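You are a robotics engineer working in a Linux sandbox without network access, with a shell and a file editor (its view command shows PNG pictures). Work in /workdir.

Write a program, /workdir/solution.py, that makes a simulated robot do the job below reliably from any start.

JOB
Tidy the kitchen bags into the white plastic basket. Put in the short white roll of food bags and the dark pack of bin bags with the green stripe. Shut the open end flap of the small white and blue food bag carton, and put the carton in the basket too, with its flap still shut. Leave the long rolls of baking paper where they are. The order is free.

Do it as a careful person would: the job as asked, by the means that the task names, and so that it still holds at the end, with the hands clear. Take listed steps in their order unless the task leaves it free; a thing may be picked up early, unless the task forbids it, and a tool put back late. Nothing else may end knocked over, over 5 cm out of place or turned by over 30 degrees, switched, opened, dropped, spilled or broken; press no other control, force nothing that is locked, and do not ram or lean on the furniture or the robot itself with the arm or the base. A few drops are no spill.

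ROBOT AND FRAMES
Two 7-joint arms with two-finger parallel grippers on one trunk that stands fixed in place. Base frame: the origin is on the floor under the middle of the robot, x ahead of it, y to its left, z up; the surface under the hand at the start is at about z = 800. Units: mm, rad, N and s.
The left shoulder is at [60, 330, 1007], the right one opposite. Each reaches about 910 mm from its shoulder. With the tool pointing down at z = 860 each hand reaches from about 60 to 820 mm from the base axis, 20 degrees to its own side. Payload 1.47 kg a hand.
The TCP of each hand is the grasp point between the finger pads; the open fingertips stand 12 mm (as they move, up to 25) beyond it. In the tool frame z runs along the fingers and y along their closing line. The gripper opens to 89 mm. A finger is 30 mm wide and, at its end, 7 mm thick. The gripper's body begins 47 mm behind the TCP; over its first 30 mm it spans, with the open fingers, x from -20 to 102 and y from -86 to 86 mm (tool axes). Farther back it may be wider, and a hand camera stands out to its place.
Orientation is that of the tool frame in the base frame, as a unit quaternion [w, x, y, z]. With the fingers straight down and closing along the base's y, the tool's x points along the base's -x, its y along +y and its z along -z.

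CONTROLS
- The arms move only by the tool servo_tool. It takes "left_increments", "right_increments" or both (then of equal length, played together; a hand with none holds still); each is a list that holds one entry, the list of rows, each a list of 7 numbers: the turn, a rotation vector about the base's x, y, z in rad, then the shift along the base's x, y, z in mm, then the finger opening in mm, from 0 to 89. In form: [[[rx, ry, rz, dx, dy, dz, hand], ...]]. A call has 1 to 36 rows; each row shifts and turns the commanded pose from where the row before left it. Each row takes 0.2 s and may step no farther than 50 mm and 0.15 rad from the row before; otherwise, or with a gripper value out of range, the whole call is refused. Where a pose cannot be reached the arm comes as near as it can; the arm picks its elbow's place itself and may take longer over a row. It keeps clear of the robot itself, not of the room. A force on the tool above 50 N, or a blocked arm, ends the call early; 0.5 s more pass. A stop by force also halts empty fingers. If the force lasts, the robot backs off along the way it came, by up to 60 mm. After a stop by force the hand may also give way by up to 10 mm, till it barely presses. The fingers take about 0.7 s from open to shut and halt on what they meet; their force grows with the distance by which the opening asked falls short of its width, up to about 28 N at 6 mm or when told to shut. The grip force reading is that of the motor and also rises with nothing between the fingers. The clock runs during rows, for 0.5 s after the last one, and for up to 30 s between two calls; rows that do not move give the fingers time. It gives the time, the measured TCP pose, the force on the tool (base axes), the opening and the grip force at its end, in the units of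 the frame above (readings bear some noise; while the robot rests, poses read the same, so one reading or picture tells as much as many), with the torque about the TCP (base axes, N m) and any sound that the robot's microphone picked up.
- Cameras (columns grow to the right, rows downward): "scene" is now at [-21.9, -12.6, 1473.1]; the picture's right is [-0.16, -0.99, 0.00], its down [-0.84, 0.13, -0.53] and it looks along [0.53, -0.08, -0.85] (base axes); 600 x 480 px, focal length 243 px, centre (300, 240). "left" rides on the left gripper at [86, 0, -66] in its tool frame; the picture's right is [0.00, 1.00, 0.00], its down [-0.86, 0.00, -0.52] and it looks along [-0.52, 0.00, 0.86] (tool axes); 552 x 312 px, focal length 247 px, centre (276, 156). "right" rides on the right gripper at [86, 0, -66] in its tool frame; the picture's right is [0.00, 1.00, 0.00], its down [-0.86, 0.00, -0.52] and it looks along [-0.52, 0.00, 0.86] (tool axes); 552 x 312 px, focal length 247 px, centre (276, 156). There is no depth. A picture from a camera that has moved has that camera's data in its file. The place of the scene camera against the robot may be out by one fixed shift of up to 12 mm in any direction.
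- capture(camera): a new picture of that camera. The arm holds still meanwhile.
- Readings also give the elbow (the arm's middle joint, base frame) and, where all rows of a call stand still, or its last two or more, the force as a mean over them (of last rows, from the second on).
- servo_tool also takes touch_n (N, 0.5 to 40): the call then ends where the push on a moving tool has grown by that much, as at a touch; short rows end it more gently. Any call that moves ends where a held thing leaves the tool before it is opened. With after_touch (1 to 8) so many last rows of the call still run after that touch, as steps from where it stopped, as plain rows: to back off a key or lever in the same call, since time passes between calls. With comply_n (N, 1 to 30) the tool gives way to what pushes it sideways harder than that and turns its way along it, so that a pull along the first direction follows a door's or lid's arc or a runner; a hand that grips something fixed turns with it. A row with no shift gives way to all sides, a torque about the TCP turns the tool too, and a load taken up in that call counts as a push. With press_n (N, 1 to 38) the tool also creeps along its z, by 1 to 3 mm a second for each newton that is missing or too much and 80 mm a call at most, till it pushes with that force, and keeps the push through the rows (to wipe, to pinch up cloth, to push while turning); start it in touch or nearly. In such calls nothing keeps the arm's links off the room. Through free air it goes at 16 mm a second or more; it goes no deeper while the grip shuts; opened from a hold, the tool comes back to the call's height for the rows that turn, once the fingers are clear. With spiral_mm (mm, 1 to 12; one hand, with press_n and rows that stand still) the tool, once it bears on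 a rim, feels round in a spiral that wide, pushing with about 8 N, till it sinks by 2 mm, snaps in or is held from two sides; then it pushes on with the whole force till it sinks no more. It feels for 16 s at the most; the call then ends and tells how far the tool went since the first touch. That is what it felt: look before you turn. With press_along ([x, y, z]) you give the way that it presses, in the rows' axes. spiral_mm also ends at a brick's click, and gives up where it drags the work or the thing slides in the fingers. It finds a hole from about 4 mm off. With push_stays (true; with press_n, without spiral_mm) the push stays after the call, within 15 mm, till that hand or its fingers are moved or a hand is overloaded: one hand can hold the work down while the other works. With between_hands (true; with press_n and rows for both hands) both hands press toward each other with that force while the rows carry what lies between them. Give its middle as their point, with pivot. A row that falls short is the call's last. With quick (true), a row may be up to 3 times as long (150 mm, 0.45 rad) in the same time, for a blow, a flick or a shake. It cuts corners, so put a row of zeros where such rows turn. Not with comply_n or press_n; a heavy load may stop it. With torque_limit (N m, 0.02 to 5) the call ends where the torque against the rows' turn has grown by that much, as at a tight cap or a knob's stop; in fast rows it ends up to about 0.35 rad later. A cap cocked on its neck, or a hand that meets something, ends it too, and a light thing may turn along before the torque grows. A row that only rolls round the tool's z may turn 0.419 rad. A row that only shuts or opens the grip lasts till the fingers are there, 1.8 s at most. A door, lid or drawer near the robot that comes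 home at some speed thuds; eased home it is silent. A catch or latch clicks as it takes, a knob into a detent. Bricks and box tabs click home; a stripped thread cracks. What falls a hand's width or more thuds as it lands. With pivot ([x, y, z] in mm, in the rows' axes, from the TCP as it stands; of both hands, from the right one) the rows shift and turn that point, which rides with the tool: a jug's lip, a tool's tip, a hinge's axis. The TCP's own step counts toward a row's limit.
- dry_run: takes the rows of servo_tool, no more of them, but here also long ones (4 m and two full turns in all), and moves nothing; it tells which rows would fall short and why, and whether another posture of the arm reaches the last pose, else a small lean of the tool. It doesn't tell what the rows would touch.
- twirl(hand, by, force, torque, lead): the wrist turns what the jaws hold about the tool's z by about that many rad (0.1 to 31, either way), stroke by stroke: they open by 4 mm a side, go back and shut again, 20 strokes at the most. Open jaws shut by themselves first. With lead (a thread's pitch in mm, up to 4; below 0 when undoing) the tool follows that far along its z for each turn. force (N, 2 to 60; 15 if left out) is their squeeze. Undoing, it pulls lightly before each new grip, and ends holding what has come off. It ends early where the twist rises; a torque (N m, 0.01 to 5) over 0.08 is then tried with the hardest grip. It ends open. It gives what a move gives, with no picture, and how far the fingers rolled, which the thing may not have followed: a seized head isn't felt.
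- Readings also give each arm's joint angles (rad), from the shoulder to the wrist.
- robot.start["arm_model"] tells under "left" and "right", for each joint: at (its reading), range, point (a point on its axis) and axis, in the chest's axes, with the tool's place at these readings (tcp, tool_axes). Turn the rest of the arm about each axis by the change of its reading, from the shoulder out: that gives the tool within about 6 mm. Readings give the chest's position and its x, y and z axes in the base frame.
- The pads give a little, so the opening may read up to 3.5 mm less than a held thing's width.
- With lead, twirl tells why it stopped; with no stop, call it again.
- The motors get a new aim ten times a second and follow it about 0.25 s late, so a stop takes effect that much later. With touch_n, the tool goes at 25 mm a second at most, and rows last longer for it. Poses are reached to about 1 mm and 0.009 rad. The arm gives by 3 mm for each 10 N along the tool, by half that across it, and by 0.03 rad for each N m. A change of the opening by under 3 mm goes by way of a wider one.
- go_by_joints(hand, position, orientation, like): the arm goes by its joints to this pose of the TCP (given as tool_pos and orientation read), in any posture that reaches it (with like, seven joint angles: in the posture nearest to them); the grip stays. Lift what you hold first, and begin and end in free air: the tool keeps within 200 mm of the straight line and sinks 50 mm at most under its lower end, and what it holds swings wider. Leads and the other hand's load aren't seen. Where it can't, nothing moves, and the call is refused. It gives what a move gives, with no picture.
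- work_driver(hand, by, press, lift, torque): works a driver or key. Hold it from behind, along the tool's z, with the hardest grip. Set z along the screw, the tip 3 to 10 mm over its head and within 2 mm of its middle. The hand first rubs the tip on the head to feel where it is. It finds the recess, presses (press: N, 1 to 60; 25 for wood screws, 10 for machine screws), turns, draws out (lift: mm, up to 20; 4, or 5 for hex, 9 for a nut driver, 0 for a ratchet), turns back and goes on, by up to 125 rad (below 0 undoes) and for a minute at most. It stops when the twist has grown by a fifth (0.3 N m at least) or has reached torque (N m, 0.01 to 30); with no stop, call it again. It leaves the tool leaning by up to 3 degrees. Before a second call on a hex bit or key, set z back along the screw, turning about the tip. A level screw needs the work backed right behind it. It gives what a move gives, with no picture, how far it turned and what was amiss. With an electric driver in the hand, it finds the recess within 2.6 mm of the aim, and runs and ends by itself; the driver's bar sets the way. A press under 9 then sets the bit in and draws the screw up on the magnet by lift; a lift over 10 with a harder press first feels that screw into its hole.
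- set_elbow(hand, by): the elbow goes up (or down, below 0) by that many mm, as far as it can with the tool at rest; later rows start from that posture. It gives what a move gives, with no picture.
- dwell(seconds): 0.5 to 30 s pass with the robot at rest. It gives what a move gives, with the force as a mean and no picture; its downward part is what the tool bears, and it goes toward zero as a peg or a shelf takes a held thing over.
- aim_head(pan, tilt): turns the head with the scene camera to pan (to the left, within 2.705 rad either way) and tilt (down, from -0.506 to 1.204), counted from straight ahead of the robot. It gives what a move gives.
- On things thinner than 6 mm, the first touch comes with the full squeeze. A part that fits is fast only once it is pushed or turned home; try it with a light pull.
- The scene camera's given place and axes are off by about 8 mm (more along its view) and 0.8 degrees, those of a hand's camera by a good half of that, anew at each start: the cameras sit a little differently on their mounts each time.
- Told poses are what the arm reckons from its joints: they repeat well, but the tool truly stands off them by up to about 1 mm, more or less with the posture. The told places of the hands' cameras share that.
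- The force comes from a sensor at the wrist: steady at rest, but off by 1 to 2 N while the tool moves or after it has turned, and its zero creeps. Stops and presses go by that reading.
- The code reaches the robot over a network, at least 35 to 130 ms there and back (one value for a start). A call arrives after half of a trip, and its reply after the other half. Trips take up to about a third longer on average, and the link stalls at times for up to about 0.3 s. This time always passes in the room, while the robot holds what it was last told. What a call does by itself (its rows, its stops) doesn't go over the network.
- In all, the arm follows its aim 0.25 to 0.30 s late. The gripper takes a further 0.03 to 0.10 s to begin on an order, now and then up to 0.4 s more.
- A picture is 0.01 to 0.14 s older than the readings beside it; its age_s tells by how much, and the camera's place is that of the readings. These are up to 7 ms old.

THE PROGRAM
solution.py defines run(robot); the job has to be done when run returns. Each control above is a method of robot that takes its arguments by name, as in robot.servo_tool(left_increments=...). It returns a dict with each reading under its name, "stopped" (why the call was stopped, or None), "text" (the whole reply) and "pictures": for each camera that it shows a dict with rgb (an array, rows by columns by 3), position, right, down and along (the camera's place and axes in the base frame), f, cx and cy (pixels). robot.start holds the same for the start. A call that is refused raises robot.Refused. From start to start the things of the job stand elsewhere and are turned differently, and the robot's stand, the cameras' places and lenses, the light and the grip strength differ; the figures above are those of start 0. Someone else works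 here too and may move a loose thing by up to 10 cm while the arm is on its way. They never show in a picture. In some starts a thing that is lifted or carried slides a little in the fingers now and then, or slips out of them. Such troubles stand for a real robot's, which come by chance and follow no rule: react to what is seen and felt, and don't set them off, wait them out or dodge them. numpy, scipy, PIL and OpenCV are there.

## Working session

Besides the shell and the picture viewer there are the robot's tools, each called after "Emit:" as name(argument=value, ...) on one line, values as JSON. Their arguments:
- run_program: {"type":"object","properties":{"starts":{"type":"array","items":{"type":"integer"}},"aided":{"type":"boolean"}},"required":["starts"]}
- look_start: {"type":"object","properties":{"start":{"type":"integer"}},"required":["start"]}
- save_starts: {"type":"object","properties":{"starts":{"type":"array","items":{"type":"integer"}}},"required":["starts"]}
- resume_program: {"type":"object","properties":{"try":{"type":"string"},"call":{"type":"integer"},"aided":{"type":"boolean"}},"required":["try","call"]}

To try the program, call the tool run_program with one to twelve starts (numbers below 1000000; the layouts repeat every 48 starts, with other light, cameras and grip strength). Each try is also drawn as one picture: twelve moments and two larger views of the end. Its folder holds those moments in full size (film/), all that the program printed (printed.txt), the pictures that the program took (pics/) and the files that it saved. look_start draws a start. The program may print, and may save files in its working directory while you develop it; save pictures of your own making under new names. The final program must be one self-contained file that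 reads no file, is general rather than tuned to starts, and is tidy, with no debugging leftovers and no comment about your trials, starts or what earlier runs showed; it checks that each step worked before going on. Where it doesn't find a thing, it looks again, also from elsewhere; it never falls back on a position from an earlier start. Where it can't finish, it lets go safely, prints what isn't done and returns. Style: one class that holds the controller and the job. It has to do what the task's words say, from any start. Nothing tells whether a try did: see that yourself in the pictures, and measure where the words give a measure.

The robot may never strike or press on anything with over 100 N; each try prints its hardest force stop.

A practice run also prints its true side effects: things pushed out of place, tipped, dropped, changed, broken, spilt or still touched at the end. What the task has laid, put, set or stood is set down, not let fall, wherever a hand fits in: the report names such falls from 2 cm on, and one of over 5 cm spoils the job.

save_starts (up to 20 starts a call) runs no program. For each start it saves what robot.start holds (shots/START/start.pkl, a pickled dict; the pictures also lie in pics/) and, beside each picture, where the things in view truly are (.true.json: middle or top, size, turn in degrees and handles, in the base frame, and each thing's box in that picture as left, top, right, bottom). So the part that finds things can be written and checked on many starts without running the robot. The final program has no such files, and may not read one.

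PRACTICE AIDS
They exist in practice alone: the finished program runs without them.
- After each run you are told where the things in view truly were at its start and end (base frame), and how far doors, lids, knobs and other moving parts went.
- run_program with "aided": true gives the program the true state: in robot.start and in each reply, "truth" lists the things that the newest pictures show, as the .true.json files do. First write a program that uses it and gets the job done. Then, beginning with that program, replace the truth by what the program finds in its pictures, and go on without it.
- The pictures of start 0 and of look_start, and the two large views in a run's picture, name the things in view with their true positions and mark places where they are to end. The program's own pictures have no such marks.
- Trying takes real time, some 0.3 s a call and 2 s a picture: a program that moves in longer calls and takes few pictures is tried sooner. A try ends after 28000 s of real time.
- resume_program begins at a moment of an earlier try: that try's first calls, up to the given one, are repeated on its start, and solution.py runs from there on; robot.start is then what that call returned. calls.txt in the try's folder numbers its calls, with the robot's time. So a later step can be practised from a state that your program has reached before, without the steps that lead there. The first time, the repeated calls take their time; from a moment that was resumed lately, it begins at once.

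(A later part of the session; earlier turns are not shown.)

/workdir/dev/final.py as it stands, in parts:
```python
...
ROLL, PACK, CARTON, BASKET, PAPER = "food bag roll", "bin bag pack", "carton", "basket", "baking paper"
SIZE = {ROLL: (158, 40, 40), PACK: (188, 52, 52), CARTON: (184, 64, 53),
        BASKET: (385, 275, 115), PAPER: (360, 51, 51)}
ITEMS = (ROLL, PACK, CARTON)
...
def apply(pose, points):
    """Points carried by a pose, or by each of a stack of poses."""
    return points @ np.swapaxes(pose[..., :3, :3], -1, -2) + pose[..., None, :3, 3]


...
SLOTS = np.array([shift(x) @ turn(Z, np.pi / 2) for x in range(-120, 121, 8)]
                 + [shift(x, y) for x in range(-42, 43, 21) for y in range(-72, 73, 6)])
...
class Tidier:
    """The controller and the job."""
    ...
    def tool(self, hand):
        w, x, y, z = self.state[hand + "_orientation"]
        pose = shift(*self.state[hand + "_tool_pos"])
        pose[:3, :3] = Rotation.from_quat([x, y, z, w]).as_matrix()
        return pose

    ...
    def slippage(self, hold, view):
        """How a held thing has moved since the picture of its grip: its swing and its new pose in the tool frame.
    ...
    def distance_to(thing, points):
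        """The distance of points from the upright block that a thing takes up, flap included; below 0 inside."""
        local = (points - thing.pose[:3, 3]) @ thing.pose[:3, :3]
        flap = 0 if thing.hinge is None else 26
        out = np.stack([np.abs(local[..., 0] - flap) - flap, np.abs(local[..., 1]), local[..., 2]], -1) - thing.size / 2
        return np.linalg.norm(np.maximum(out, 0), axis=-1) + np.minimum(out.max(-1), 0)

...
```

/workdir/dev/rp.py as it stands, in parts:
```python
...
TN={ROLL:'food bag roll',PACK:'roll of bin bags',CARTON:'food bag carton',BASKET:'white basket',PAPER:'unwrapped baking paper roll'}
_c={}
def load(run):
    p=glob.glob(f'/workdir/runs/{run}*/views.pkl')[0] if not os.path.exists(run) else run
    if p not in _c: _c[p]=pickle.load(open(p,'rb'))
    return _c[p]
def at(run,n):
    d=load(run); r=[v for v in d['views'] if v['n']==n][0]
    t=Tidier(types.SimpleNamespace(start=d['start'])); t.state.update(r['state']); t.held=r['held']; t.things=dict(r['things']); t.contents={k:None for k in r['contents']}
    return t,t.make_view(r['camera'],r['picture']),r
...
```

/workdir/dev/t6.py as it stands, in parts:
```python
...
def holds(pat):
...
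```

Emit:
run_program(starts=[48,52,61,62,63,64,65,66,67,68,69,70], aided=true)

```text
start 48: the program ran to its end; ended at 223 s after 121 calls; force stops 0; side effects: none; picture: runs/036_start48/film.png
truly, at the start (base frame, mm): food bag roll middle [429.0, 203.0, 820.0], turned -101.0 degrees; white basket top [599.0, -350.0, 804.0], turned 157.0 degrees; carton flap middle [692.0, 265.0, 857.0], turned to 99.2 degrees (shut 0.0, open 170.0); food bag carton middle [806.0, 226.0, 826.0], turned 161.0 degrees; roll of bin bags middle [240.0, 117.0, 826.0], turned 69.0 degrees; white basket middle [599.0, -350.0, 857.0], turned 157.0 degrees
truly, at the end (base frame, mm): food bag roll middle [679.0, -394.0, 825.0], turned 67.0 degrees; white basket top [599.0, -350.0, 804.0], turned 157.0 degrees; carton flap middle [491.0, -261.0, 828.0], turned to 0.0 degrees (shut 0.0, open 170.0); food bag carton middle [577.0, -297.0, 830.0], turned 157.0 degrees; roll of bin bags middle [532.0, -376.0, 830.0], turned 157.0 degrees
truly, parts that move: carton flap turns from 0 (shut) to 170 (open) degrees: 99.2 at the start, -0 to 99.2 on the way, 0 at the end; rear dust tab turns from 0 (shut) to 150 (open) degrees: 0 at the start, 0 to 0 on the way, 0 at the end; kitchen scale tare button slides from 0 (shut) to 2 (open) mm: -0 at the start, -0 to -0 on the way, -0 at the end; second drawer slides from 0 (shut) to 595 (open) mm: 0 at the start, 0 to 0 on the way, 0 at the end; third drawer slides from 0 (shut) to 595 (open) mm: 0 at the start, 0 to 0 on the way, 0 at the end; top drawer slides from 0 (shut) to 595 (open) mm: 0 at the start, 0 to 0 on the way, 0 at the end
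Setback 18 the food bag roll slipped from the fingers

start 52: the program ran to its end; ended at 312 s after 172 calls; force stops 0; side effects: none; picture: runs/036_start52/film.png
truly, at the start (base frame, mm): food bag roll middle [504.0, 89.0, 820.0], turned -92.0 degrees; white basket top [649.0, -407.0, 804.0], turned -7.0 degrees; carton flap middle [804.0, -106.0, 857.0], turned to 99.2 degrees (shut 0.0, open 170.0); food bag carton middle [716.0, -23.0, 826.0], turned -43.0 degrees; roll of bin bags middle [318.0, 169.0, 826.0], turned 89.0 degrees; white basket middle [649.0, -407.0, 857.0], turned -7.0 degrees
truly, at the end (base frame, mm): food bag roll middle [740.0, -430.0, 825.0], turned -98.0 degrees; carton flap middle [711.0, -371.0, 828.0], turned to 0.0 degrees (shut 0.0, open 170.0); food bag carton middle [619.0, -359.0, 830.0], turned -8.0 degrees; roll of bin bags middle [611.0, -451.0, 830.0], turned 172.0 degrees
truly, parts that move: carton flap turns from 0 (shut) to 170 (open) degrees: 99.2 at the start, -0 to 99.2 on the way, 0 at the end; second drawer slides from 0 (shut) to 595 (open) mm: 0 at the start, 0 to 0 on the way, 0 at the end; third drawer slides from 0 (shut) to 595 (open) mm: 0 at the start, 0 to 0 on the way, 0 at the end; top drawer slides from 0 (shut) to 595 (open) mm: 0 at the start, 0 to 0 on the way, 0 at the end; kitchen scale tare button slides from 0 (shut) to 2 (open) mm: -0 at the start, -0 to -0 on the way, -0 at the end
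Setback 20 the food bag roll slipped from the fingers
Setback 87 the left hand cannot reach a pose
Setback 112 the carton slipped from the fingers
Setback 143 the carton slipped from the fingers

start 61: the program ran to its end; ended at 209 s after 105 calls; force stops 0; side effects: none; picture: runs/036_start61/film.png
truly, at the start (base frame, mm): food bag roll middle [395.0, 93.0, 820.0], turned 72.0 degrees; white basket top [666.0, -328.0, 804.0], turned -117.0 degrees; carton flap middle [611.0, 153.0, 857.0], turned to 99.2 degrees (shut 0.0, open 170.0); food bag carton middle [679.0, 53.0, 826.0], turned 124.0 degrees; roll of bin bags middle [546.0, 270.0, 826.0], turned 26.0 degrees; rear dust tab middle [610.0, 116.0, 827.0], turned to 0.0 degrees (shut 0.0, open 150.0)
truly, at the end (base frame, mm): food bag roll middle [621.0, -414.0, 825.0], turned -26.0 degrees; food bag carton middle [720.0, -302.0, 830.0], turned -116.0 degrees; roll of bin bags middle [646.0, -264.0, 829.0], turned 63.0 degrees
truly, parts that move: carton flap turns from 0 (shut) to 170 (open) degrees: 99.2 at the start, -0 to 99.2 on the way, 0 at the end; rear dust tab turns from 0 (shut) to 150 (open) degrees: 0 at the start, 0 to 0 on the way, 0 at the end; top drawer slides from 0 (shut) to 595 (open) mm: 0 at the start, 0 to 0 on the way, 0 at the end; second drawer slides from 0 (shut) to 595 (open) mm: 0 at the start, 0 to 0 on the way, 0 at the end; front dust tab turns from 0 (shut) to 150 (open) degrees: 0 at the start, 0 to 0 on the way, 0 at the end; kitchen scale tare button slides from 0 (shut) to 2 (open) mm: -0 at the start, -0 to -0 on the way, -0 at the end; third drawer slides from 0 (shut) to 595 (open) mm: 0 at the start, 0 to 0 on the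 way, 0 at the end

start 62: the program ran to its end; ended at 158 s after 80 calls; force stops 0; side effects: none; picture: runs/036_start62/film.png
truly, at the start (base frame, mm): food bag roll middle [501.0, -28.0, 820.0], turned -48.0 degrees; white basket top [685.0, -397.0, 804.0], turned -96.0 degrees; carton flap middle [748.0, 108.0, 857.0], turned to 99.2 degrees (shut 0.0, open 170.0); food bag carton middle [704.0, -5.0, 826.0], turned 69.0 degrees; roll of bin bags middle [310.0, 34.0, 826.0], turned -128.0 degrees
truly, at the end (base frame, mm): food bag roll middle [697.0, -297.0, 825.0], turned -5.0 degrees; carton flap middle [628.0, -527.0, 828.0], turned to 0.0 degrees (shut 0.0, open 170.0); food bag carton middle [640.0, -435.0, 830.0], turned -98.0 degrees; roll of bin bags middle [730.0, -445.0, 830.0], turned -95.0 degrees
truly, parts that move: carton flap turns from 0 (shut) to 170 (open) degrees: 99.2 at the start, -0 to 99.2 on the way, 0 at the end; rear dust tab turns from 0 (shut) to 150 (open) degrees: 0 at the start, 0 to 0 on the way, 0 at the end; second drawer slides from 0 (shut) to 595 (open) mm: 0 at the start, 0 to 0 on the way, 0 at the end; kitchen scale tare button slides from 0 (shut) to 2 (open) mm: -0 at the start, -0 to -0 on the way, -0 at the end

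start 63: the program ran to its end; ended at 185 s after 102 calls; force stops 0; side effects: none; picture: runs/036_start63/film.png
truly, at the start (base frame, mm): food bag roll middle [469.0, -38.0, 820.0], turned 54.0 degrees; white basket top [519.0, -420.0, 804.0], turned 174.0 degrees; carton flap middle [827.0, -87.0, 857.0], turned to 99.2 degrees (shut 0.0, open 170.0); food bag carton middle [706.0, -81.0, 826.0], turned -3.0 degrees; roll of bin bags middle [282.0, 22.0, 826.0], turned -30.0 degrees; white basket middle [519.0, -420.0, 857.0], turned 174.0 degrees; unwrapped baking paper roll middle [665.0, 243.0, 825.0], turned 0.0 degrees
truly, at the end (base frame, mm): food bag roll middle [418.0, -410.0, 824.0], turned -96.0 degrees; white basket top [519.0, -420.0, 804.0], turned 174.0 degrees; carton flap middle [464.0, -466.0, 828.0], turned to 0.0 degrees (shut 0.0, open 170.0); food bag carton middle [556.0, -476.0, 830.0], turned 174.0 degrees; roll of bin bags middle [564.0, -379.0, 830.0], turned -6.0 degrees
truly, parts that move: carton flap turns from 0 (shut) to 170 (open) degrees: 99.2 at the start, -0 to 99.2 on the way, 0 at the end; top drawer slides from 0 (shut) to 595 (open) mm: 0 at the start, 0 to 0 on the way, 0 at the end; second drawer slides from 0 (shut) to 595 (open) mm: 0 at the start, 0 to 0 on the way, 0 at the end; end cupboard door turns from 0 (shut) to 108 (open) degrees: 0 at the start, 0 to 0 on the way, 0 at the end; rear dust tab turns from 0 (shut) to 150 (open) degrees: 0.3 at the start, 0.3 to 0.3 on the way, 0.3 at the end; front dust tab turns from 0 (shut) to 150 (open) degrees: 0.1 at the start, 0.1 to 0.1 on the way, 0.1 at the end
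Setback 63 the carton slipped from the fingers

start 64: the program ran to its end; ended at 265 s after 145 calls; force stops 0; side effects: none; picture: runs/036_start64/film.png
truly, at the start (base frame, mm): food bag roll middle [349.0, 189.0, 820.0], turned -91.0 degrees; carton flap middle [792.0, 146.0, 857.0], turned to 99.2 degrees (shut 0.0, open 170.0); food bag carton middle [703.0, 228.0, 826.0], turned -43.0 degrees; roll of bin bags middle [297.0, 397.0, 826.0], turned 0.0 degrees
truly, at the end (base frame, mm): food bag roll middle [641.0, -400.0, 825.0], turned -85.0 degrees; white basket top [742.0, -392.0, 804.0], turned 5.0 degrees; carton flap middle [694.0, -444.0, 828.0], turned to 0.0 degrees (shut 0.0, open 170.0); food bag carton middle [786.0, -435.0, 830.0], turned -175.0 degrees; roll of bin bags middle [787.0, -339.0, 829.0], turned -177.0 degrees
truly, parts that move: carton flap turns from 0 (shut) to 170 (open) degrees: 99.2 at the start, 0 to 99.2 on the way, 0 at the end; front dust tab turns from 0 (shut) to 150 (open) degrees: 0 at the start, 0 to 0 on the way, 0 at the end; second drawer slides from 0 (shut) to 595 (open) mm: 0 at the start, 0 to 0 on the way, 0 at the end; kitchen scale tare button slides from 0 (shut) to 2 (open) mm: -0 at the start, -0 to -0 on the way, -0 at the end; top drawer slides from 0 (shut) to 595 (open) mm: 0 at the start, 0 to 0 on the way, 0 at the end
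Setback 81 the carton slipped from the fingers
Setback 104 the left hand cannot reach a pose

start 65: the program ran to its end; ended at 619 s after 317 calls; force stops 0; side effects: none; picture: runs/036_start65/film.png
truly, at the start (base frame, mm): food bag roll middle [431.0, -14.0, 820.0], turned -12.0 degrees; carton flap middle [579.0, 245.0, 857.0], turned to 99.2 degrees (shut 0.0, open 170.0); food bag carton middle [696.0, 213.0, 826.0], turned 165.0 degrees; roll of bin bags middle [284.0, 89.0, 826.0], turned -98.0 degrees; rear dust tab middle [603.0, 217.0, 827.0], turned to 0.0 degrees (shut 0.0, open 150.0)
truly, at the end (base frame, mm): food bag roll middle [773.0, -336.0, 825.0], turned -32.0 degrees; carton flap middle [780.0, -394.0, 828.0], turned to 0.0 degrees (shut 0.0, open 170.0); food bag carton middle [733.0, -474.0, 830.0], turned 60.0 degrees; roll of bin bags middle [657.0, -425.0, 830.0], turned -122.0 degrees
truly, parts that move: carton flap turns from 0 (shut) to 170 (open) degrees: 99.2 at the start, 0 to 99.2 on the way, 0 at the end; rear dust tab turns from 0 (shut) to 150 (open) degrees: 0 at the start, 0 to 0 on the way, 0 at the end; front dust tab turns from 0 (shut) to 150 (open) degrees: 0 at the start, 0 to 0 on the way, 0 at the end; second drawer slides from 0 (shut) to 595 (open) mm: 0 at the start, 0 to 0 on the way, 0 at the end; kitchen scale tare button slides from 0 (shut) to 2 (open) mm: -0 at the start, -0 to -0 on the way, -0 at the end; third drawer slides from 0 (shut) to 595 (open) mm: 0 at the start, 0 to 0 on the way, 0 at the end
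Setback 78 the bin bag pack could not be found
Setback 110 the bin bag pack could not be found
Setback 142 the bin bag pack could not be found
Setback 221 the bin bag pack could not be found
Setback 253 the bin bag pack could not be found
Setback 285 the bin bag pack could not be found
Setback 317 the bin bag pack could not be found
Not done: the bin bag pack is not in the basket.

start 66: the program ran to its end; ended at 233 s after 125 calls; force stops 0; side effects: none; picture: runs/036_start66/film.png
truly, at the start (base frame, mm): food bag roll middle [447.0, -378.0, 820.0], turned -102.0 degrees; white basket top [87.0, -702.0, 804.0], turned -53.0 degrees; carton flap middle [480.0, -675.0, 857.0], turned to 99.2 degrees (shut 0.0, open 170.0); food bag carton middle [598.0, -647.0, 826.0], turned -166.0 degrees; roll of bin bags middle [425.0, -105.0, 826.0], turned -62.0 degrees; front dust tab middle [504.0, -648.0, 827.0], turned to 0.0 degrees (shut 0.0, open 150.0); unwrapped baking paper roll middle [670.0, -341.0, 825.0], turned -45.0 degrees
truly, at the end (base frame, mm): food bag roll middle [149.0, -785.0, 825.0], turned -143.0 degrees; roll of bin bags middle [104.0, -637.0, 830.0], turned -53.0 degrees; white basket middle [87.0, -702.0, 857.0], turned -53.0 degrees
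truly, parts that move: carton flap turns from 0 (shut) to 170 (open) degrees: 99.2 at the start, -0 to 99.2 on the way, 0 at the end; front dust tab turns from 0 (shut) to 150 (open) degrees: 0 at the start, 0 to 0 on the way, 0 at the end; second drawer slides from 0 (shut) to 595 (open) mm: 0 at the start, 0 to 0 on the way, 0 at the end; kitchen scale tare button slides from 0 (shut) to 2 (open) mm: -0 at the start, -0 to -0 on the way, -0 at the end; third drawer slides from 0 (shut) to 595 (open) mm: 0 at the start, 0 to 0 on the way, 0 at the end; end cupboard door turns from 0 (shut) to 108 (open) degrees: 0 at the start, 0 to 0 on the way, 0 at the end; top drawer slides from 0 (shut) to 595 (open) mm: 0 at the start, 0 to 0 on the way, 0 at the end
Setback 100 the carton slipped from the fingers

start 67: the program ran to its end; ended at 181 s after 100 calls; force stops 0; side effects: none; picture: runs/036_start67/film.png
truly, at the start (base frame, mm): food bag roll middle [331.0, 136.0, 820.0], turned 6.0 degrees; white basket top [496.0, -282.0, 804.0], turned -156.0 degrees; carton flap middle [579.0, 92.0, 857.0], turned to 99.2 degrees (shut 0.0, open 170.0); food bag carton middle [694.0, 129.0, 826.0], turned -162.0 degrees; roll of bin bags middle [338.0, 354.0, 826.0], turned 24.0 degrees; white basket middle [496.0, -282.0, 857.0], turned -156.0 degrees; rear dust tab middle [614.0, 81.0, 827.0], turned to 0.0 degrees (shut 0.0, open 150.0); front dust tab middle [601.0, 121.0, 827.0], turned to 0.0 degrees (shut 0.0, open 150.0)
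truly, at the end (base frame, mm): food bag roll middle [396.0, -317.0, 824.0], turned -65.0 degrees; white basket top [496.0, -282.0, 804.0], turned -156.0 degrees; carton flap middle [462.0, -339.0, 828.0], turned to 0.0 degrees (shut 0.0, open 170.0); food bag carton middle [546.0, -300.0, 830.0], turned -155.0 degrees; roll of bin bags middle [508.0, -219.0, 830.0], turned 25.0 degrees
truly, parts that move: carton flap turns from 0 (shut) to 170 (open) degrees: 99.2 at the start, 0 to 99.2 on the way, 0 at the end; rear dust tab turns from 0 (shut) to 150 (open) degrees: 0 at the start, 0 to 0 on the way, 0 at the end; front dust tab turns from 0 (shut) to 150 (open) degrees: 0 at the start, 0 to 0 on the way, 0 at the end; top drawer slides from 0 (shut) to 595 (open) mm: 0 at the start, 0 to 0 on the way, 0 at the end; second drawer slides from 0 (shut) to 595 (open) mm: 0 at the start, 0 to 0 on the way, 0 at the end; end cupboard door turns from 0 (shut) to 108 (open) degrees: 0 at the start, 0 to 0 on the way, 0 at the end; kitchen scale tare button slides from 0 (shut) to 2 (open) mm: -0 at the start, -0 to -0 on the way, -0 at the end

start 68: the program ran to its end; ended at 223 s after 119 calls; force stops 0; side effects: none; picture: runs/036_start68/film.png
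truly, at the start (base frame, mm): food bag roll middle [415.0, 96.0, 820.0], turned 71.0 degrees; white basket top [667.0, -314.0, 804.0], turned -128.0 degrees; carton flap middle [702.0, 159.0, 857.0], turned to 99.2 degrees (shut 0.0, open 170.0); food bag carton middle [806.0, 98.0, 826.0], turned 149.0 degrees; roll of bin bags middle [294.0, 452.0, 826.0], turned 35.0 degrees; white basket middle [667.0, -314.0, 857.0], turned -128.0 degrees
truly, at the end (base frame, mm): food bag roll middle [607.0, -390.0, 824.0], turned 142.0 degrees; white basket top [667.0, -314.0, 804.0], turned -128.0 degrees; food bag carton middle [734.0, -305.0, 830.0], turned 51.0 degrees; roll of bin bags middle [660.0, -251.0, 830.0], turned 52.0 degrees
truly, parts that move: carton flap turns from 0 (shut) to 170 (open) degrees: 99.2 at the start, -0 to 99.2 on the way, 0 at the end; front dust tab turns from 0 (shut) to 150 (open) degrees: 0 at the start, 0 to 0 on the way, 0 at the end; rear dust tab turns from 0 (shut) to 150 (open) degrees: 0 at the start, 0 to 0 on the way, 0 at the end; second drawer slides from 0 (shut) to 595 (open) mm: 0 at the start, 0 to 0 on the way, 0 at the end; kitchen scale tare button slides from 0 (shut) to 2 (open) mm: -0 at the start, -0 to -0 on the way, -0 at the end

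start 69: the program ran to its end; ended at 206 s after 107 calls; force stops 0; side effects: none; picture: runs/036_start69/film.png
truly, at the start (base frame, mm): food bag roll middle [479.0, 59.0, 820.0], turned -116.0 degrees; white basket top [523.0, -359.0, 804.0], turned -138.0 degrees; carton flap middle [810.0, 90.0, 857.0], turned to 99.2 degrees (shut 0.0, open 170.0); food bag carton middle [750.0, 195.0, 826.0], turned -61.0 degrees; roll of bin bags middle [385.0, 358.0, 826.0], turned 177.0 degrees; white basket middle [523.0, -359.0, 857.0], turned -138.0 degrees
truly, at the end (base frame, mm): food bag roll middle [442.0, -420.0, 825.0], turned -47.0 degrees; white basket top [523.0, -359.0, 804.0], turned -138.0 degrees; carton flap middle [451.0, -352.0, 828.0], turned to 0.0 degrees (shut 0.0, open 170.0); food bag carton middle [519.0, -289.0, 830.0], turned -137.0 degrees; roll of bin bags middle [578.0, -362.0, 830.0], turned 42.0 degrees
truly, parts that move: carton flap turns from 0 (shut) to 170 (open) degrees: 99.2 at the start, -0 to 99.2 on the way, 0 at the end; front dust tab turns from 0 (shut) to 150 (open) degrees: 0 at the start, 0 to 0 on the way, 0 at the end; second drawer slides from 0 (shut) to 595 (open) mm: 0 at the start, 0 to 0 on the way, 0 at the end; kitchen scale tare button slides from 0 (shut) to 2 (open) mm: -0 at the start, -0 to -0 on the way, -0 at the end; third drawer slides from 0 (shut) to 595 (open) mm: 0 at the start, 0 to 0 on the way, 0 at the end; end cupboard door turns from 0 (shut) to 108 (open) degrees: 0 at the start, 0 to 0 on the way, 0 at the end

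start 70: the program ran to its end; ended at 154 s after 85 calls; force stops 0; side effects: none; picture: runs/036_start70/film.png
truly, at the start (base frame, mm): food bag roll middle [430.0, 41.0, 820.0], turned -65.0 degrees; white basket top [517.0, -317.0, 804.0], turned 108.0 degrees; carton flap middle [776.0, 78.0, 857.0], turned to 99.2 degrees (shut 0.0, open 170.0); food bag carton middle [655.0, 74.0, 826.0], turned 2.0 degrees; roll of bin bags middle [355.0, 312.0, 826.0], turned 60.0 degrees; unwrapped baking paper roll middle [665.0, 236.0, 825.0], turned 0.0 degrees; white basket middle [517.0, -317.0, 857.0], turned 108.0 degrees
truly, at the end (base frame, mm): food bag roll middle [554.0, -416.0, 824.0], turned 18.0 degrees; carton flap middle [492.0, -386.0, 828.0], turned to 0.0 degrees (shut 0.0, open 170.0); food bag carton middle [464.0, -297.0, 830.0], turned -72.0 degrees; roll of bin bags middle [548.0, -265.0, 830.0], turned -72.0 degrees
truly, parts that move: carton flap turns from 0 (shut) to 170 (open) degrees: 99.2 at the start, -0 to 99.2 on the way, 0 at the end; top drawer slides from 0 (shut) to 595 (open) mm: 0 at the start, 0 to 0 on the way, 0 at the end; second drawer slides from 0 (shut) to 595 (open) mm: 0 at the start, 0 to 0 on the way, 0 at the end; end cupboard door turns from 0 (shut) to 108 (open) degrees: 0 at the start, 0 to 0 on the way, 0 at the end; kitchen scale tare button slides from 0 (shut) to 2 (open) mm: -0 at the start, -0 to -0 on the way, -0 at the end
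```

```bash
cd /workdir/dev; python3 sum.py 036 | cut -c1-330; awk '{n=substr($0,2,3)+0} n>=24 && n<=52' ../runs/036_start65/log.txt | cut -c1-200
```

```text
036_start48 |R 
   !18 the food bag roll slipped from the fingers
   |R arrNO sdx4.7 arr0.80 |P sdl4.7 arr1.12 |C > h sdl-0.8 |C h <click@106> sdl-0.9 arr1.14 [121  223]cpu 17
036_start52 |R 
   !20 the food bag roll slipped from the fingers
   |R arrNO sdx1.2 arr0.86 |P c:pack@52(1.0 e-2,10,-2) sdl2.2 arr0.88 |C NB@73[2,-3] STOP@82 h9,-15,33 
   !87 the left hand cannot reach a pose
   |C > h9,-15,33 sdx5.9 NB@102[-2,-6] 
   !112 the carton slipped from the fingers
   |C arrNO f:carton@121(0.98 e5,3,-1 [0,0,1]65) c:carton@125(0.73 e-5,-4,-1 [0,0,1]65) h <click@138> 
   !143 the carton slipped from the fingers
   |C arrNO f:carton@151(0.99 e4,1,-0 None0) c:carton@154(0.97 e4,-2,-0 None0) sdl4.2 arr0.95 [172  312]cpu 24
036_start61 |R sdx1.0 arr0.80 |P NB@32[-4,76] sdl0.8 arr0.79 |C > h sdl-1.7 |C h <click@91> sdl-0.7 arr0.76 [105  209]cpu 17
036_start62 |R sdx1.4 arr0.75 |P sdl2.1 arr0.99 |C h <click@65> sdl-0.7 arr1.24 [ 80  158]cpu 14
036_start63 |R sdx0.4 arr0.80 |P NB@31[-58,12] c:pack@34(0.99 e-18,14,1) sdl2.0 arr1.21 |C 
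   !63 the carton slipped from the fingers
   |C arrNO f:carton@70(1.0 e12,-4,-0 [0,0,1]65) c:carton@73(0.82 e-2,0,-0 [0,0,1]48) h <click@87> sdl4.8 arr0.54 [102  185]cpu 21
036_start64 |R sdx1.6 arr0.88 |P sdl6.7 arr1.16 |C > h sdl5.2 |C 
   !81 the carton slipped from the fingers
   |C arrNO f:carton@90(0.99 e-7,-7,-1 [0,0,1]65) c:carton@94(0.95 e1,0,-1 [0,0,1]65) h9,9,18 
   !104 the left hand cannot reach a pose
   |C > h9,9,18 sdl9.2 c:carton@116(0.93 e-0,-0,-0 [0,0,1]65) h <click@130> sdl5.1 arr0.72 [145  265]cpu 19
036_start65 |R sdx0.8 arr0.72 |P sdl3.4 arrNO |P arrNO 
   !78 the bin bag pack could not be found
   |P arrNO 
   !110 the bin bag pack could not be found
   |P arrNO 
   !142 the bin bag pack could not be found
   |C > h2,0,3 sdl-0.3 |C h <click@177> sdl0.1 arr0.87 |P arrNO 
   !221 the bin bag pack could not be found
   |P arrNO 
   !253 the bin bag pack could not be found
   |P arrNO 
   !285 the bin bag pack could not be found
   |P arrNO 
   !317 the bin bag pack could not be found
   [317  619]cpu 23
036_start66 |R f:paper@25(0.97 e52,-18,0) NB@32[-14,-47] sdx1.4 arr0.97 |P sdl3.5 arr0.60 |C h-1,-1,7 <click@92> 
   !100 the carton slipped from the fingers
   |C arrNO f:carton@107(0.91 e29,-5,1 None0) c:carton@109(0.99 e3,2,-1 None0) sdl3.2 arr1.38 [125  233]cpu 23
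036_start67 |R NB@19[4,-2] sdx1.3 arr0.66 |P sdl1.9 arr1.23 |C h <click@82> sdl-0.1 arr0.82 [100  181]cpu 16
036_start68 |R sdx0.7 arr0.80 |P NB@40[-10,54] sdl1.5 arr1.32 |C c:carton@71(0.92 e-4,2,0 [0,0,1]82) > h sdl-0.2 |C h <click@104> sdl-2.3 arr0.25 [119  223]cpu 19
036_start69 |R NB@12[-9,-61] sdx0.5 arr0.77 |P sdl1.1 arr1.09 |C > h sdl-0.3 |C h <click@94> sdl1.1 arr0.90 [107  206]cpu 18
036_start70 |R f:paper@5(0.95 e49,15,0) NB@13[25,-46] sdx0.5 arr0.97 |P sdl2.9 arr1.16 |C h <click@69> sdl-1.5 arr1.34 [ 85  154]cpu 17
[ 27   59]     close right basket (719,-416) y58 sc 1.00 seen 1.00 z1.00  | err [-2.0, 2.0] dyaw 0.1
[ 27   59]     arrival food bag roll True True share 0.72
[ 27   59]  tidy bin bag pack
[ 27   59]   pick_up bin bag pack
[ 27   59]      grip right cost 0.0 kind (0, 0) roll 0 open 88.0 direct True cpu 1.3
[ 30   68]      close right pack (285,88) y82 sc 1.00 seen 1.00 z1.00  | err [1.0, -1.0] dyaw 0.5
[ 32   70]    take  
[ 36   76]   put_in_basket
[ 41   90]      set_down at [-42.0, 42.0] l tilt 15 height 3.4
[ 47  102]     close right basket (719,-416) y58 sc 1.00 seen 1.00 z1.00  | err [-2.0, 2.0] dyaw 0.0
[ 47  102]     arrival bin bag pack True False 
[ 47  102]  tidy bin bag pack
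[ 49  103]     close right basket (720,-417) y58 sc 1.00 seen 1.00 z1.00  | err [-1.0, 1.0] dyaw 0.2
[ 49  103]     arrival bin bag pack False False 
```

```bash
cd /workdir; awk '{n=substr($0,2,3)+0} n>=72 && n<=90' runs/036_start52/log.txt | cut -c1-170; echo; awk '{n=substr($0,2,3)+0} n>=88 && n<=108' runs/036_start64/log.txt | cut -c1-170; cat dev/q2.py dev/t7.py dev/t8.py | head -70
```

```text
[ 73  142]      NOT BELOW  | err [2.0, -3.0] dyaw -0.9
[ 76  145]      close right carton (718,-26) y-44 sc 1.00 seen 1.00 z1.08 h[0, 0, 1]99  | err [2.0, -3.0] dyaw -0.9
[ 77  147]    take  
[ 81  153]   shut_flap
[ 82  153]    REFUSED go_by_joints it found no way there; nothing moved
[ 87  161]      hold 9 -15 33
[ 87  161]  SETBACK the left hand cannot reach a pose
[ 87  161]  tidy carton
[ 88  163]   put_on_counter
[ 89  163]      hold 9 -15 33

[ 90  162]     found carton (483,85) y-1 sc 0.99 seen 1.00 z1.01 h[0, 0, 1]65  | err [-7.0, -7.0] dyaw -0.9
[ 90  162]   pick_up carton
[ 90  162]      grip right cost 0.6 kind (10, 0) roll 0 open 89 direct True cpu 1.0
[ 94  172]      close right carton (491,92) y-1 sc 0.95 seen 1.00 z1.00 h[0, 0, 1]65  | err [1.0, 0.0] dyaw -1.0
[ 96  173]    take  
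[100  180]   shut_flap
[104  188]      hold 9 9 18
[104  188]  SETBACK the left hand cannot reach a pose
[104  188]  tidy carton
[105  189]   put_on_counter
[106  189]      hold 9 9 18
from rp import *
import sys
run=sys.argv[1]; ns=eval(sys.argv[2])
L=[];ims=[]
for n in ns:
    t,v,r=at(run,n)
    b=t.things[BASKET]; b=t.fit(v,BASKET,*b.pose[:2,3],heading(b.pose[:,0])); t.things[BASKET]=b
    l=t.floor_look(v); L.append(l)
    im=pic(r); draw(t,v,b,im); ims.append(im)
    a=cv2.cvtColor((np.nan_to_num(l)*255).astype(np.uint8),cv2.COLOR_GRAY2BGR)
    d=cv2.cvtColor((128+np.nan_to_num(l-L[0])*800).clip(0,255).astype(np.uint8),cv2.COLOR_GRAY2BGR)
    c=t.changes(l,L[0]); a[c,2]=255; a[c,0]//=2
    ims.append(cv2.resize(np.hstack([a,d]),None,fx=1.7,fy=1.7))
sheet(ims,2)
# cache floor looks of saved runs
from rp import *
import rp
import re
out=[]
for p in sorted(sum((glob.glob(f'/workdir/runs/{k}_start*') for k in sys.argv[1:]),[])):
    run=os.path.basename(p); d=load(p+'/views.pkl')
    ns=[int(m) for m in re.findall(r'^\[ *(\d+).*close \w+ basket',open(p+'/log.txt').read(),re.M)]
    seq=[]; first=None
    for n in ns:
        t,v,r=at(p+'/views.pkl',n)
        b=t.things[BASKET]; b2=t.fit(v,BASKET,*b.pose[:2,3],heading(b.pose[:,0]),True)
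        if b2.pose[:3,0]@b.pose[:3,0]<0: b2.pose=b2.pose@turn(Z,np.pi)
        t.things[BASKET]=b2
        if first is None: first=v.position
        if np.linalg.norm(v.position-first)>30: continue
        ins={}
        for nm in ITEMS:
            q=tru(r,nm)
            if q:
                L=np.linalg.inv(t.floor())@shift(*q[0])@turn(Z,q[1])
                if abs(L[0,3])<160 and abs(L[1,3])<110: ins[nm]=L
        plane=t.floor()@shift(z=22)
        seq.append(dict(n=n,look=t.floor_look(v),ins=ins,score=b2.score))
    out.append((run,seq)); rp._c.clear()
pickle.dump(out,open('/workdir/dev/looks.pkl','wb'))
from rp import *
import rp
D=pickle.load(open('looks.pkl','rb'))
gx,gy=np.meshgrid(np.arange(-156,157,2.),np.arange(-104,105,2.)); P=np.stack([gx,gy,gx*0],-1)
for rp.LT,rp.DT in eval(sys.argv[1]):
    S={k:[] for k in ITEMS}; N=[]; F=[]; ims=[]
    for run,seq in D:
        last=seq[0]
        for s in seq[1:]:
            new=[k for k in s['ins'] if k not in last['ins']]
            c=Tidier.changes(s['look'],last['look']); cov=Tidier.changes(s['look'],seq[0]['look'])
            if len(new)==1: S[new[0]].append((round(4*c.sum()/SIZE[new[0]][0]/SIZE[new[0]][1],2),run[-7:])); last=s
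            elif not new: N.append((round(4*c.sum()/6320,2),run[-7:]))
            near=np.zeros(gx.shape,bool)
            for k,L in s['ins'].items():
                l=(P-L[:3,3])@L[:3,:3]; near|=(np.abs(l[...,0])<SIZE[k][0]/2+22)&(np.abs(l[...,1])<SIZE[k][1]/2+20)
            if len(s['ins'])<3:
                F.append((int(4*(cov&~near).sum()),run[-7:]))
            if len(s['ins'])>=2 and new:
                d=cv2.cvtColor((128+np.nan_to_num(s['look']-seq[0]['look'])*400).clip(0,255).astype(np.uint8),cv2.COLOR_GRAY2BGR)
                cs,_=cv2.findContours(cov.astype(np.uint8),0,1); cv2.drawContours(d,cs,-1,(0,0,255)); cv2.putText(d,run[-2:],(0,10),0,.35,(0,255,0)); ims.append(d)
    print(rp.LT,rp.DT)
    for k in ITEMS: print('  ',k,[(float(a),b) for a,b in sorted(S[k])[:4]],len(S[k]))
    print('   none',[(float(a),b) for a,b in sorted(N)[-3:]],len(N),'false',sorted(F)[-4:])
sheet(ims,8)
print(sorted((round(float(s['score']),2),run) for run,seq in D for s in seq)[:5])
```

```bash
cd /workdir/dev; grep "close right basket" ../runs/036_start68/log.txt | cut -c1-30 | tr '\n' ' '; grep "close right basket" ../runs/036_start65/log.txt | cut -c1-10 | tr '\n' ' '; python3 q2.py 036_start65 '[7,27,47]' 2>&1 | tail -3
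```

```text
[  9   23]     close right bas [ 28   56]     close right bas [ 66  120]     close right bas [117  218]     close right bas [  8   23] [ 27   59] [ 47  102] [ 49  103] [ 81  166] [113  228] [190  372] [192  373] [224  436] [256  499] [288  562]     d=load(run); r=[v for v in d['views'] if v['n']==n][0]
                   ~~~~~~~~~~~~~~~~~~~~~~~~~~~~~~~~~~~~^^^
IndexError: list index out of range
```

```bash
cd /workdir/dev; python3 q2.py 036_start65 '[8,27,47,190]' 2>&1 | tail -3
```

```text
(no output)
```

View /workdir/dev/v.png

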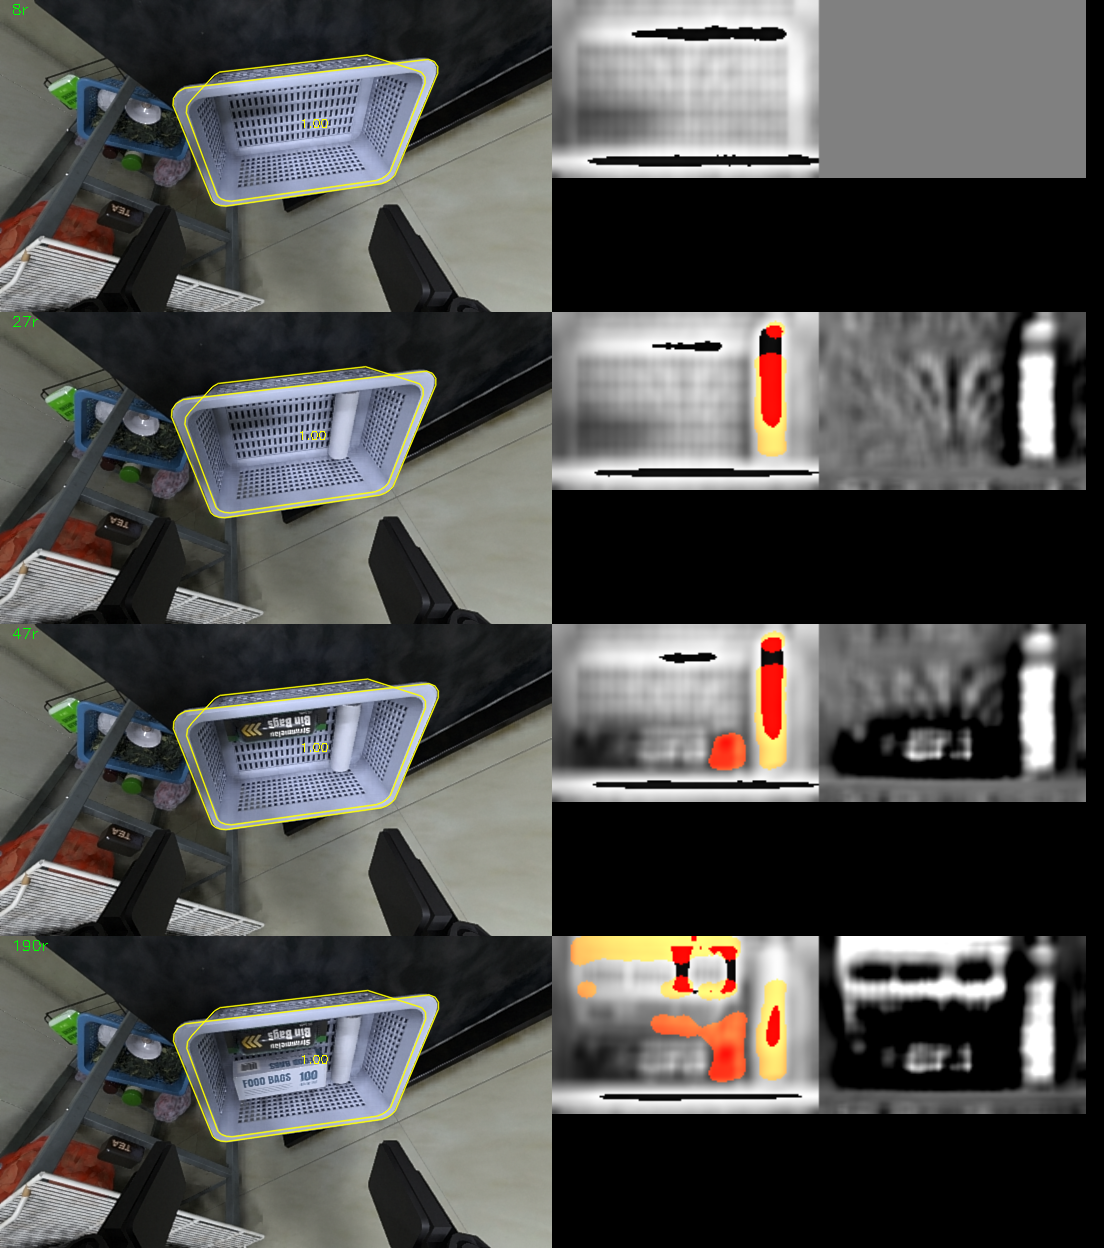

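```bash
cd /workdir/dev; python3 t7.py 029 030 031 036; cat > t9.py <<'E'
from rp import *
D=pickle.load(open('looks.pkl','rb'))
gx,gy=np.meshgrid(np.arange(-156,157,2.),np.arange(-104,105,2.)); P=np.stack([gx,gy,gx*0],-1)
def diff(look,before):
    offsets = np.arange(-0.15, 0.15, 0.01)
    exposure = offsets[np.argmax([np.sum(np.abs(look - before - offset) < 0.025) for offset in offsets])]
    return np.nan_to_num(look - before - exposure)
def foot(k,L):
    l=(P-L[:3,3]*[1,1,0])@L[:3,:3]; return (np.abs(l[...,0])<SIZE[k][0]/2)&(np.abs(l[...,1])<SIZE[k][1]/2)
for th in (0.05,0.08):
    S={k:[] for k in ITEMS}; N=[]
    for run,seq in D:
        last=seq[0]
        for s in seq[1:]:
            new=[k for k in s['ins'] if k not in last['ins']]
            c=np.abs(diff(s['look'],last['look']))>th
            if len(new)==1: S[new[0]].append((round(float(c[foot(new[0],s['ins'][new[0]])].mean()),2),run[-7:])); last=s
            elif not new: N.append((round(float(max(c[foot(ROLL,L)].mean() for L in SLOTS[::5])),2),run[-7:]))
    print(th)
    for k in ITEMS: print('  ',k,sorted(S[k])[:4],len(S[k]))
    print('   none',sorted(N)[-4:],len(N))
E
python3 t9.py; cat > t10.py <<'E'
from rp import *
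for run,ns in (('036_start52',(80,87,89)),('036_start64',(99,104,106))):
    for n in ns:
        t,v,r=at(run,n); h='right'
        q=[x for x in r['truth'] if x['name']=='food bag carton']
        if q: print(run,n,apply(np.linalg.inv(t.tool(h)),np.array([q[0]['centre']])).round().tolist(),q[0]['tilt'],q[0]['foot_top_z'], 'model', None if not r['held'] else r['held'].offset[:3,3].round())
E
python3 t10.py
```

```text
0.05
   food bag roll [(0.7, 'start67'), (0.76, 'start45'), (0.77, 'start45'), (0.78, 'start46')] 46
   bin bag pack [(0.78, 'start66'), (0.84, 'start65'), (0.86, 'start11'), (0.9, 'start14')] 45
   carton [(0.63, 'start68'), (0.68, 'start58'), (0.72, 'start46'), (0.75, 'start42')] 45
   none [(0.17, 'start65'), (0.25, 'start55'), (0.44, 'start42'), (0.45, 'start42')] 71
0.08
   food bag roll [(0.63, 'start67'), (0.68, 'start55'), (0.68, 'start58'), (0.72, 'start45')] 46
   bin bag pack [(0.76, 'start65'), (0.76, 'start66'), (0.78, 'start11'), (0.84, 'start14')] 45
   carton [(0.49, 'start68'), (0.58, 'start58'), (0.62, 'start46'), (0.66, 'start65')] 45
   none [(0.04, 'start55'), (0.04, 'start65'), (0.26, 'start42'), (0.26, 'start42')] 71
036_start52 80 [[-6.0, 0.0, 18.0]] 0 [800.0, 853.0] model None
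036_start52 87 [[-6.0, -0.0, 23.0]] 3 [939.0, 1002.0] model [-10.   0.  17.]
036_start52 89 [[-6.0, 0.0, 23.0]] 3 [981.0, 1044.0] model [-22.   0.  52.]
036_start64 99 [[-2.0, 0.0, 10.0]] 0 [800.0, 854.0] model None
036_start64 104 [[-4.0, -0.0, 21.0]] 5 [932.0, 1000.0] model [-2.  0. 11.]
036_start64 106 [[-4.0, -0.0, 21.0]] 5 [962.0, 1031.0] model [ 9.  0. 30.]
```

```bash
cd /workdir/dev; cat rp.py | head -50; cat t6.py | head -30
```

```text
# replay helpers for views.pkl
import sys,pickle,time,types,glob,os
exec(open('/workdir/dev/final.py').read())
import __main__
TN={ROLL:'food bag roll',PACK:'roll of bin bags',CARTON:'food bag carton',BASKET:'white basket',PAPER:'unwrapped baking paper roll'}
_c={}
def load(run):
    p=glob.glob(f'/workdir/runs/{run}*/views.pkl')[0] if not os.path.exists(run) else run
    if p not in _c: _c[p]=pickle.load(open(p,'rb'))
    return _c[p]
def at(run,n):
    d=load(run); r=[v for v in d['views'] if v['n']==n][0]
    t=Tidier(types.SimpleNamespace(start=d['start'])); t.state.update(r['state']); t.held=r['held']; t.things=dict(r['things']); t.contents={k:None for k in r['contents']}
    return t,t.make_view(r['camera'],r['picture']),r
def tru(r,name):
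    for q in r['truth'] or []:
        if q['name']==TN[name]: return np.array(q.get('centre') or q.get('top')),np.radians(q['yaw'])
def draw(t,view,th,im,col=(0,255,255)):
    for part in t.convex_parts(th):
        h=cv2.convexHull((t.project(view,apply(th.pose,part*[th.zoom,th.zoom,1]))*16).clip(-3e4,3e4).astype(np.int32)); cv2.polylines(im,[h],True,col,1,cv2.LINE_AA,4)
    u=t.project(view,th.pose[:3,3]); cv2.putText(im,'%.2f'%th.score,(int(u[0]),int(u[1])),0,.4,col,1)
def pic(r,view=None,label=''):
    im=np.ascontiguousarray(r['picture']['rgb'][:,:,::-1]).copy()
    if view is not None: im[view.clear==0]=im[view.clear==0]//2+np.array([0,0,60],np.uint8)
    cv2.putText(im,f"{label} {r['n']}{r['camera'][0]}",(3,14),0,.5,(0,255,0),1); return im
def sheet(ims,cols=3,scale=1.0,out='/workdir/dev/v.png'):
    H=max(i.shape[0] for i in ims); W=max(i.shape[1] for i in ims)
    ims=[cv2.copyMakeBorder(i,0,H-i.shape[0],0,W-i.shape[1],0) for i in ims]
    while len(ims)%cols: ims.append(ims[0]*0)
    im=np.vstack([np.hstack(ims[i:i+cols]) for i in range(0,len(ims),cols)])
    cv2.imwrite(out,cv2.resize(im,None,fx=scale,fy=scale,interpolation=cv2.INTER_AREA))
def fmt(t): return f"{t.name[:6]} ({t.pose[0,3]:.0f},{t.pose[1,3]:.0f}) yaw {np.degrees(heading(t.pose[:,0])):.0f} sc {t.score:.2f} seen {t.seen:.2f} z {t.zoom:.3f} h {None if t.hinge is None else t.hinge.astype(int).tolist()} {'side' if t.size[1]<t.size[2] else ''}"
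from rp import *
import re
def holds(pat):
    for run in sorted(glob.glob(f'/workdir/runs/{pat}*')):
        d=load(run+'/views.pkl'); ref=None
        L=open(run+'/log.txt').read()
        ns=[int(m) for m in re.findall(r'\[ *(\d+) +\d+\] +hold',L)]
        vs=d['views']
        for i,v in enumerate(vs):
            if v['n'] in ns:
                ref=[u for u in vs[:i] if u['held'] is None][-1]
                t0,rv,_=at(run+'/views.pkl',ref['n']); t,view,r=at(run+'/views.pkl',v['n'])
                hold=Record(**vars(r['held']),view=rv)
                T=[q for q in r['truth'] or [] if q['name']==TN[hold.thing.name]]
                yield run[-11:],t,hold,view,ref,r,(T[0] if T else None)
if __name__=='__main__':
    ims=[]
    for run,t,hold,view,ref,r,T in holds(sys.argv[1]):
        s,o=t.slippage(hold,view)[:2]; N=o@np.linalg.inv(hold.gripped); h=hold.hand
        nom=t.tool(h)@hold.gripped; est=t.tool(h)@o
        bad=abs(s)>.06 or np.abs(N[:3,3]).max()>4
        if bad or (T and T['tilt']>4):
            print(run,r['n'],hold.thing.name[:6],'est %.0f %.0f %.0f'%(np.degrees(s),N[0,3],N[2,3]),'true tilt',T and T['tilt'],'dz',T and round(nom[2,3]-T['centre'][2]),'nominal tilt %.0f'%np.degrees(np.arccos(min(1,nom[2,2]))))
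            ims+=[pic(ref,None,run),pic(r)]
    if ims: sheet(ims[:24],6,.48)
```

```bash
cd /workdir/dev; cat > t11.py <<'E'
# cache hold samples
from t6 import *
import rp
out=[]
for pat in ('023','024','029','030','031','036'):
  for run,t,hold,view,ref,r,T in holds(pat):
    T0=[q for q in ref['truth'] or [] if q['name']==TN[hold.thing.name]]
    if not T or not T0: continue
    h=hold.hand
    c0=apply(np.linalg.inv(hold.tool),np.array([T0[0]['centre']]))[0]; c1=apply(np.linalg.inv(t.tool(h)),np.array([T['centre']]))[0]
    keep=lambda v: Record(shade=v.shade,clear=v.clear,position=v.position,axes=v.axes,f=v.f,centre=v.centre)
    hold.view=keep(hold.view)
    out.append(dict(run=run,n=r['n'],hold=hold,view=keep(view),d=c1-c0,tilt=T['tilt'],tool=t.tool(h),lens=float(t.distance_to(hold.thing,(hold.tool@t.lens[h])[:3,3]))))
    if len(rp._c)>1: rp._c.clear()
pickle.dump(out,open('holds.pkl','wb')); print(len(out))
E
python3 t11.py; cat > t12.py <<'E'
from rp import *
D=pickle.load(open('holds.pkl','rb'))
t=Tidier.__new__(Tidier); t0=time.time(); n=0
for s in D:
    h=s['hold']; sw,o=t.slippage(h,s['view']); e=(o-h.gripped)[:3,3]-s['d']
    tilt=np.degrees(np.arcsin(abs((s['tool']@o)[2,0])))
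    moved=np.linalg.norm(s['d'])>4 or s['tilt']>4; n+=moved
    if np.linalg.norm(e)>5 or abs(tilt-s['tilt'])>5: print(s['run'],s['n'],h.thing.name[:4],'true',s['d'][[0,2]].round(),s['tilt'],'err',e[[0,2]].round(),round(tilt-s['tilt']),'lens %.0f'%s['lens'])
print(len(D),n,(time.time()-t0)/len(D))
E
python3 t12.py
```

```text
138
023_start28 164 cart true [ 5. 12.] 12 err [-14.  18.] -1 lens 33
023_start28 166 cart true [ 4. 12.] 12 err [ 1. -3.] 17 lens 33
023_start28 170 cart true [ 4. 11.] 8 err [-1.  3.] 33 lens 33
023_start33 86 bin  true [0. 5.] 38 err [-0. -3.] -37 lens 44
024_start17 119 cart true [2. 2.] 13 err [5. 7.] -12 lens 50
024_start27 60 cart true [0. 0.] 0 err [-15.   6.] 5 lens 33
/024_start5 110 cart true [-9. 24.] 30 err [  7. -10.] -8 lens 90
029_start22 68 cart true [1. 0.] 0 err [-6.  0.] 6 lens 22
030_start31 60 cart true [ 1. -0.] 12 err [-1.  0.] -9 lens 24
030_start31 85 cart true [ 1. -0.] 0 err [-12.   7.] 9 lens 24
030_start34 88 cart true [1. 0.] 0 err [-14.   4.] 0 lens 52
030_start43 78 cart true [0. 0.] 12 err [ 0. -2.] -9 lens 94
031_start48 261 cart true [-0. -0.] 0 err [ 8. 11.] 10 lens 50
031_start52 88 cart true [1. 8.] 3 err [-0. 25.] 9 lens 34
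031_start52 90 cart true [1. 7.] 3 err [ 1. 24.] 9 lens 34
031_start54 69 cart true [ 0. -1.] 12 err [0. 1.] -6 lens 88
036_start52 87 cart true [0. 5.] 3 err [-13.  29.] 6 lens 34
036_start52 89 cart true [0. 6.] 3 err [-12.  29.] 6 lens 34
036_start64 104 cart true [-2. 12.] 5 err [13.  7.] 4 lens 65
036_start64 106 cart true [-2. 11.] 5 err [13.  7.] 4 lens 65
138 37 0.24191948296367258
```

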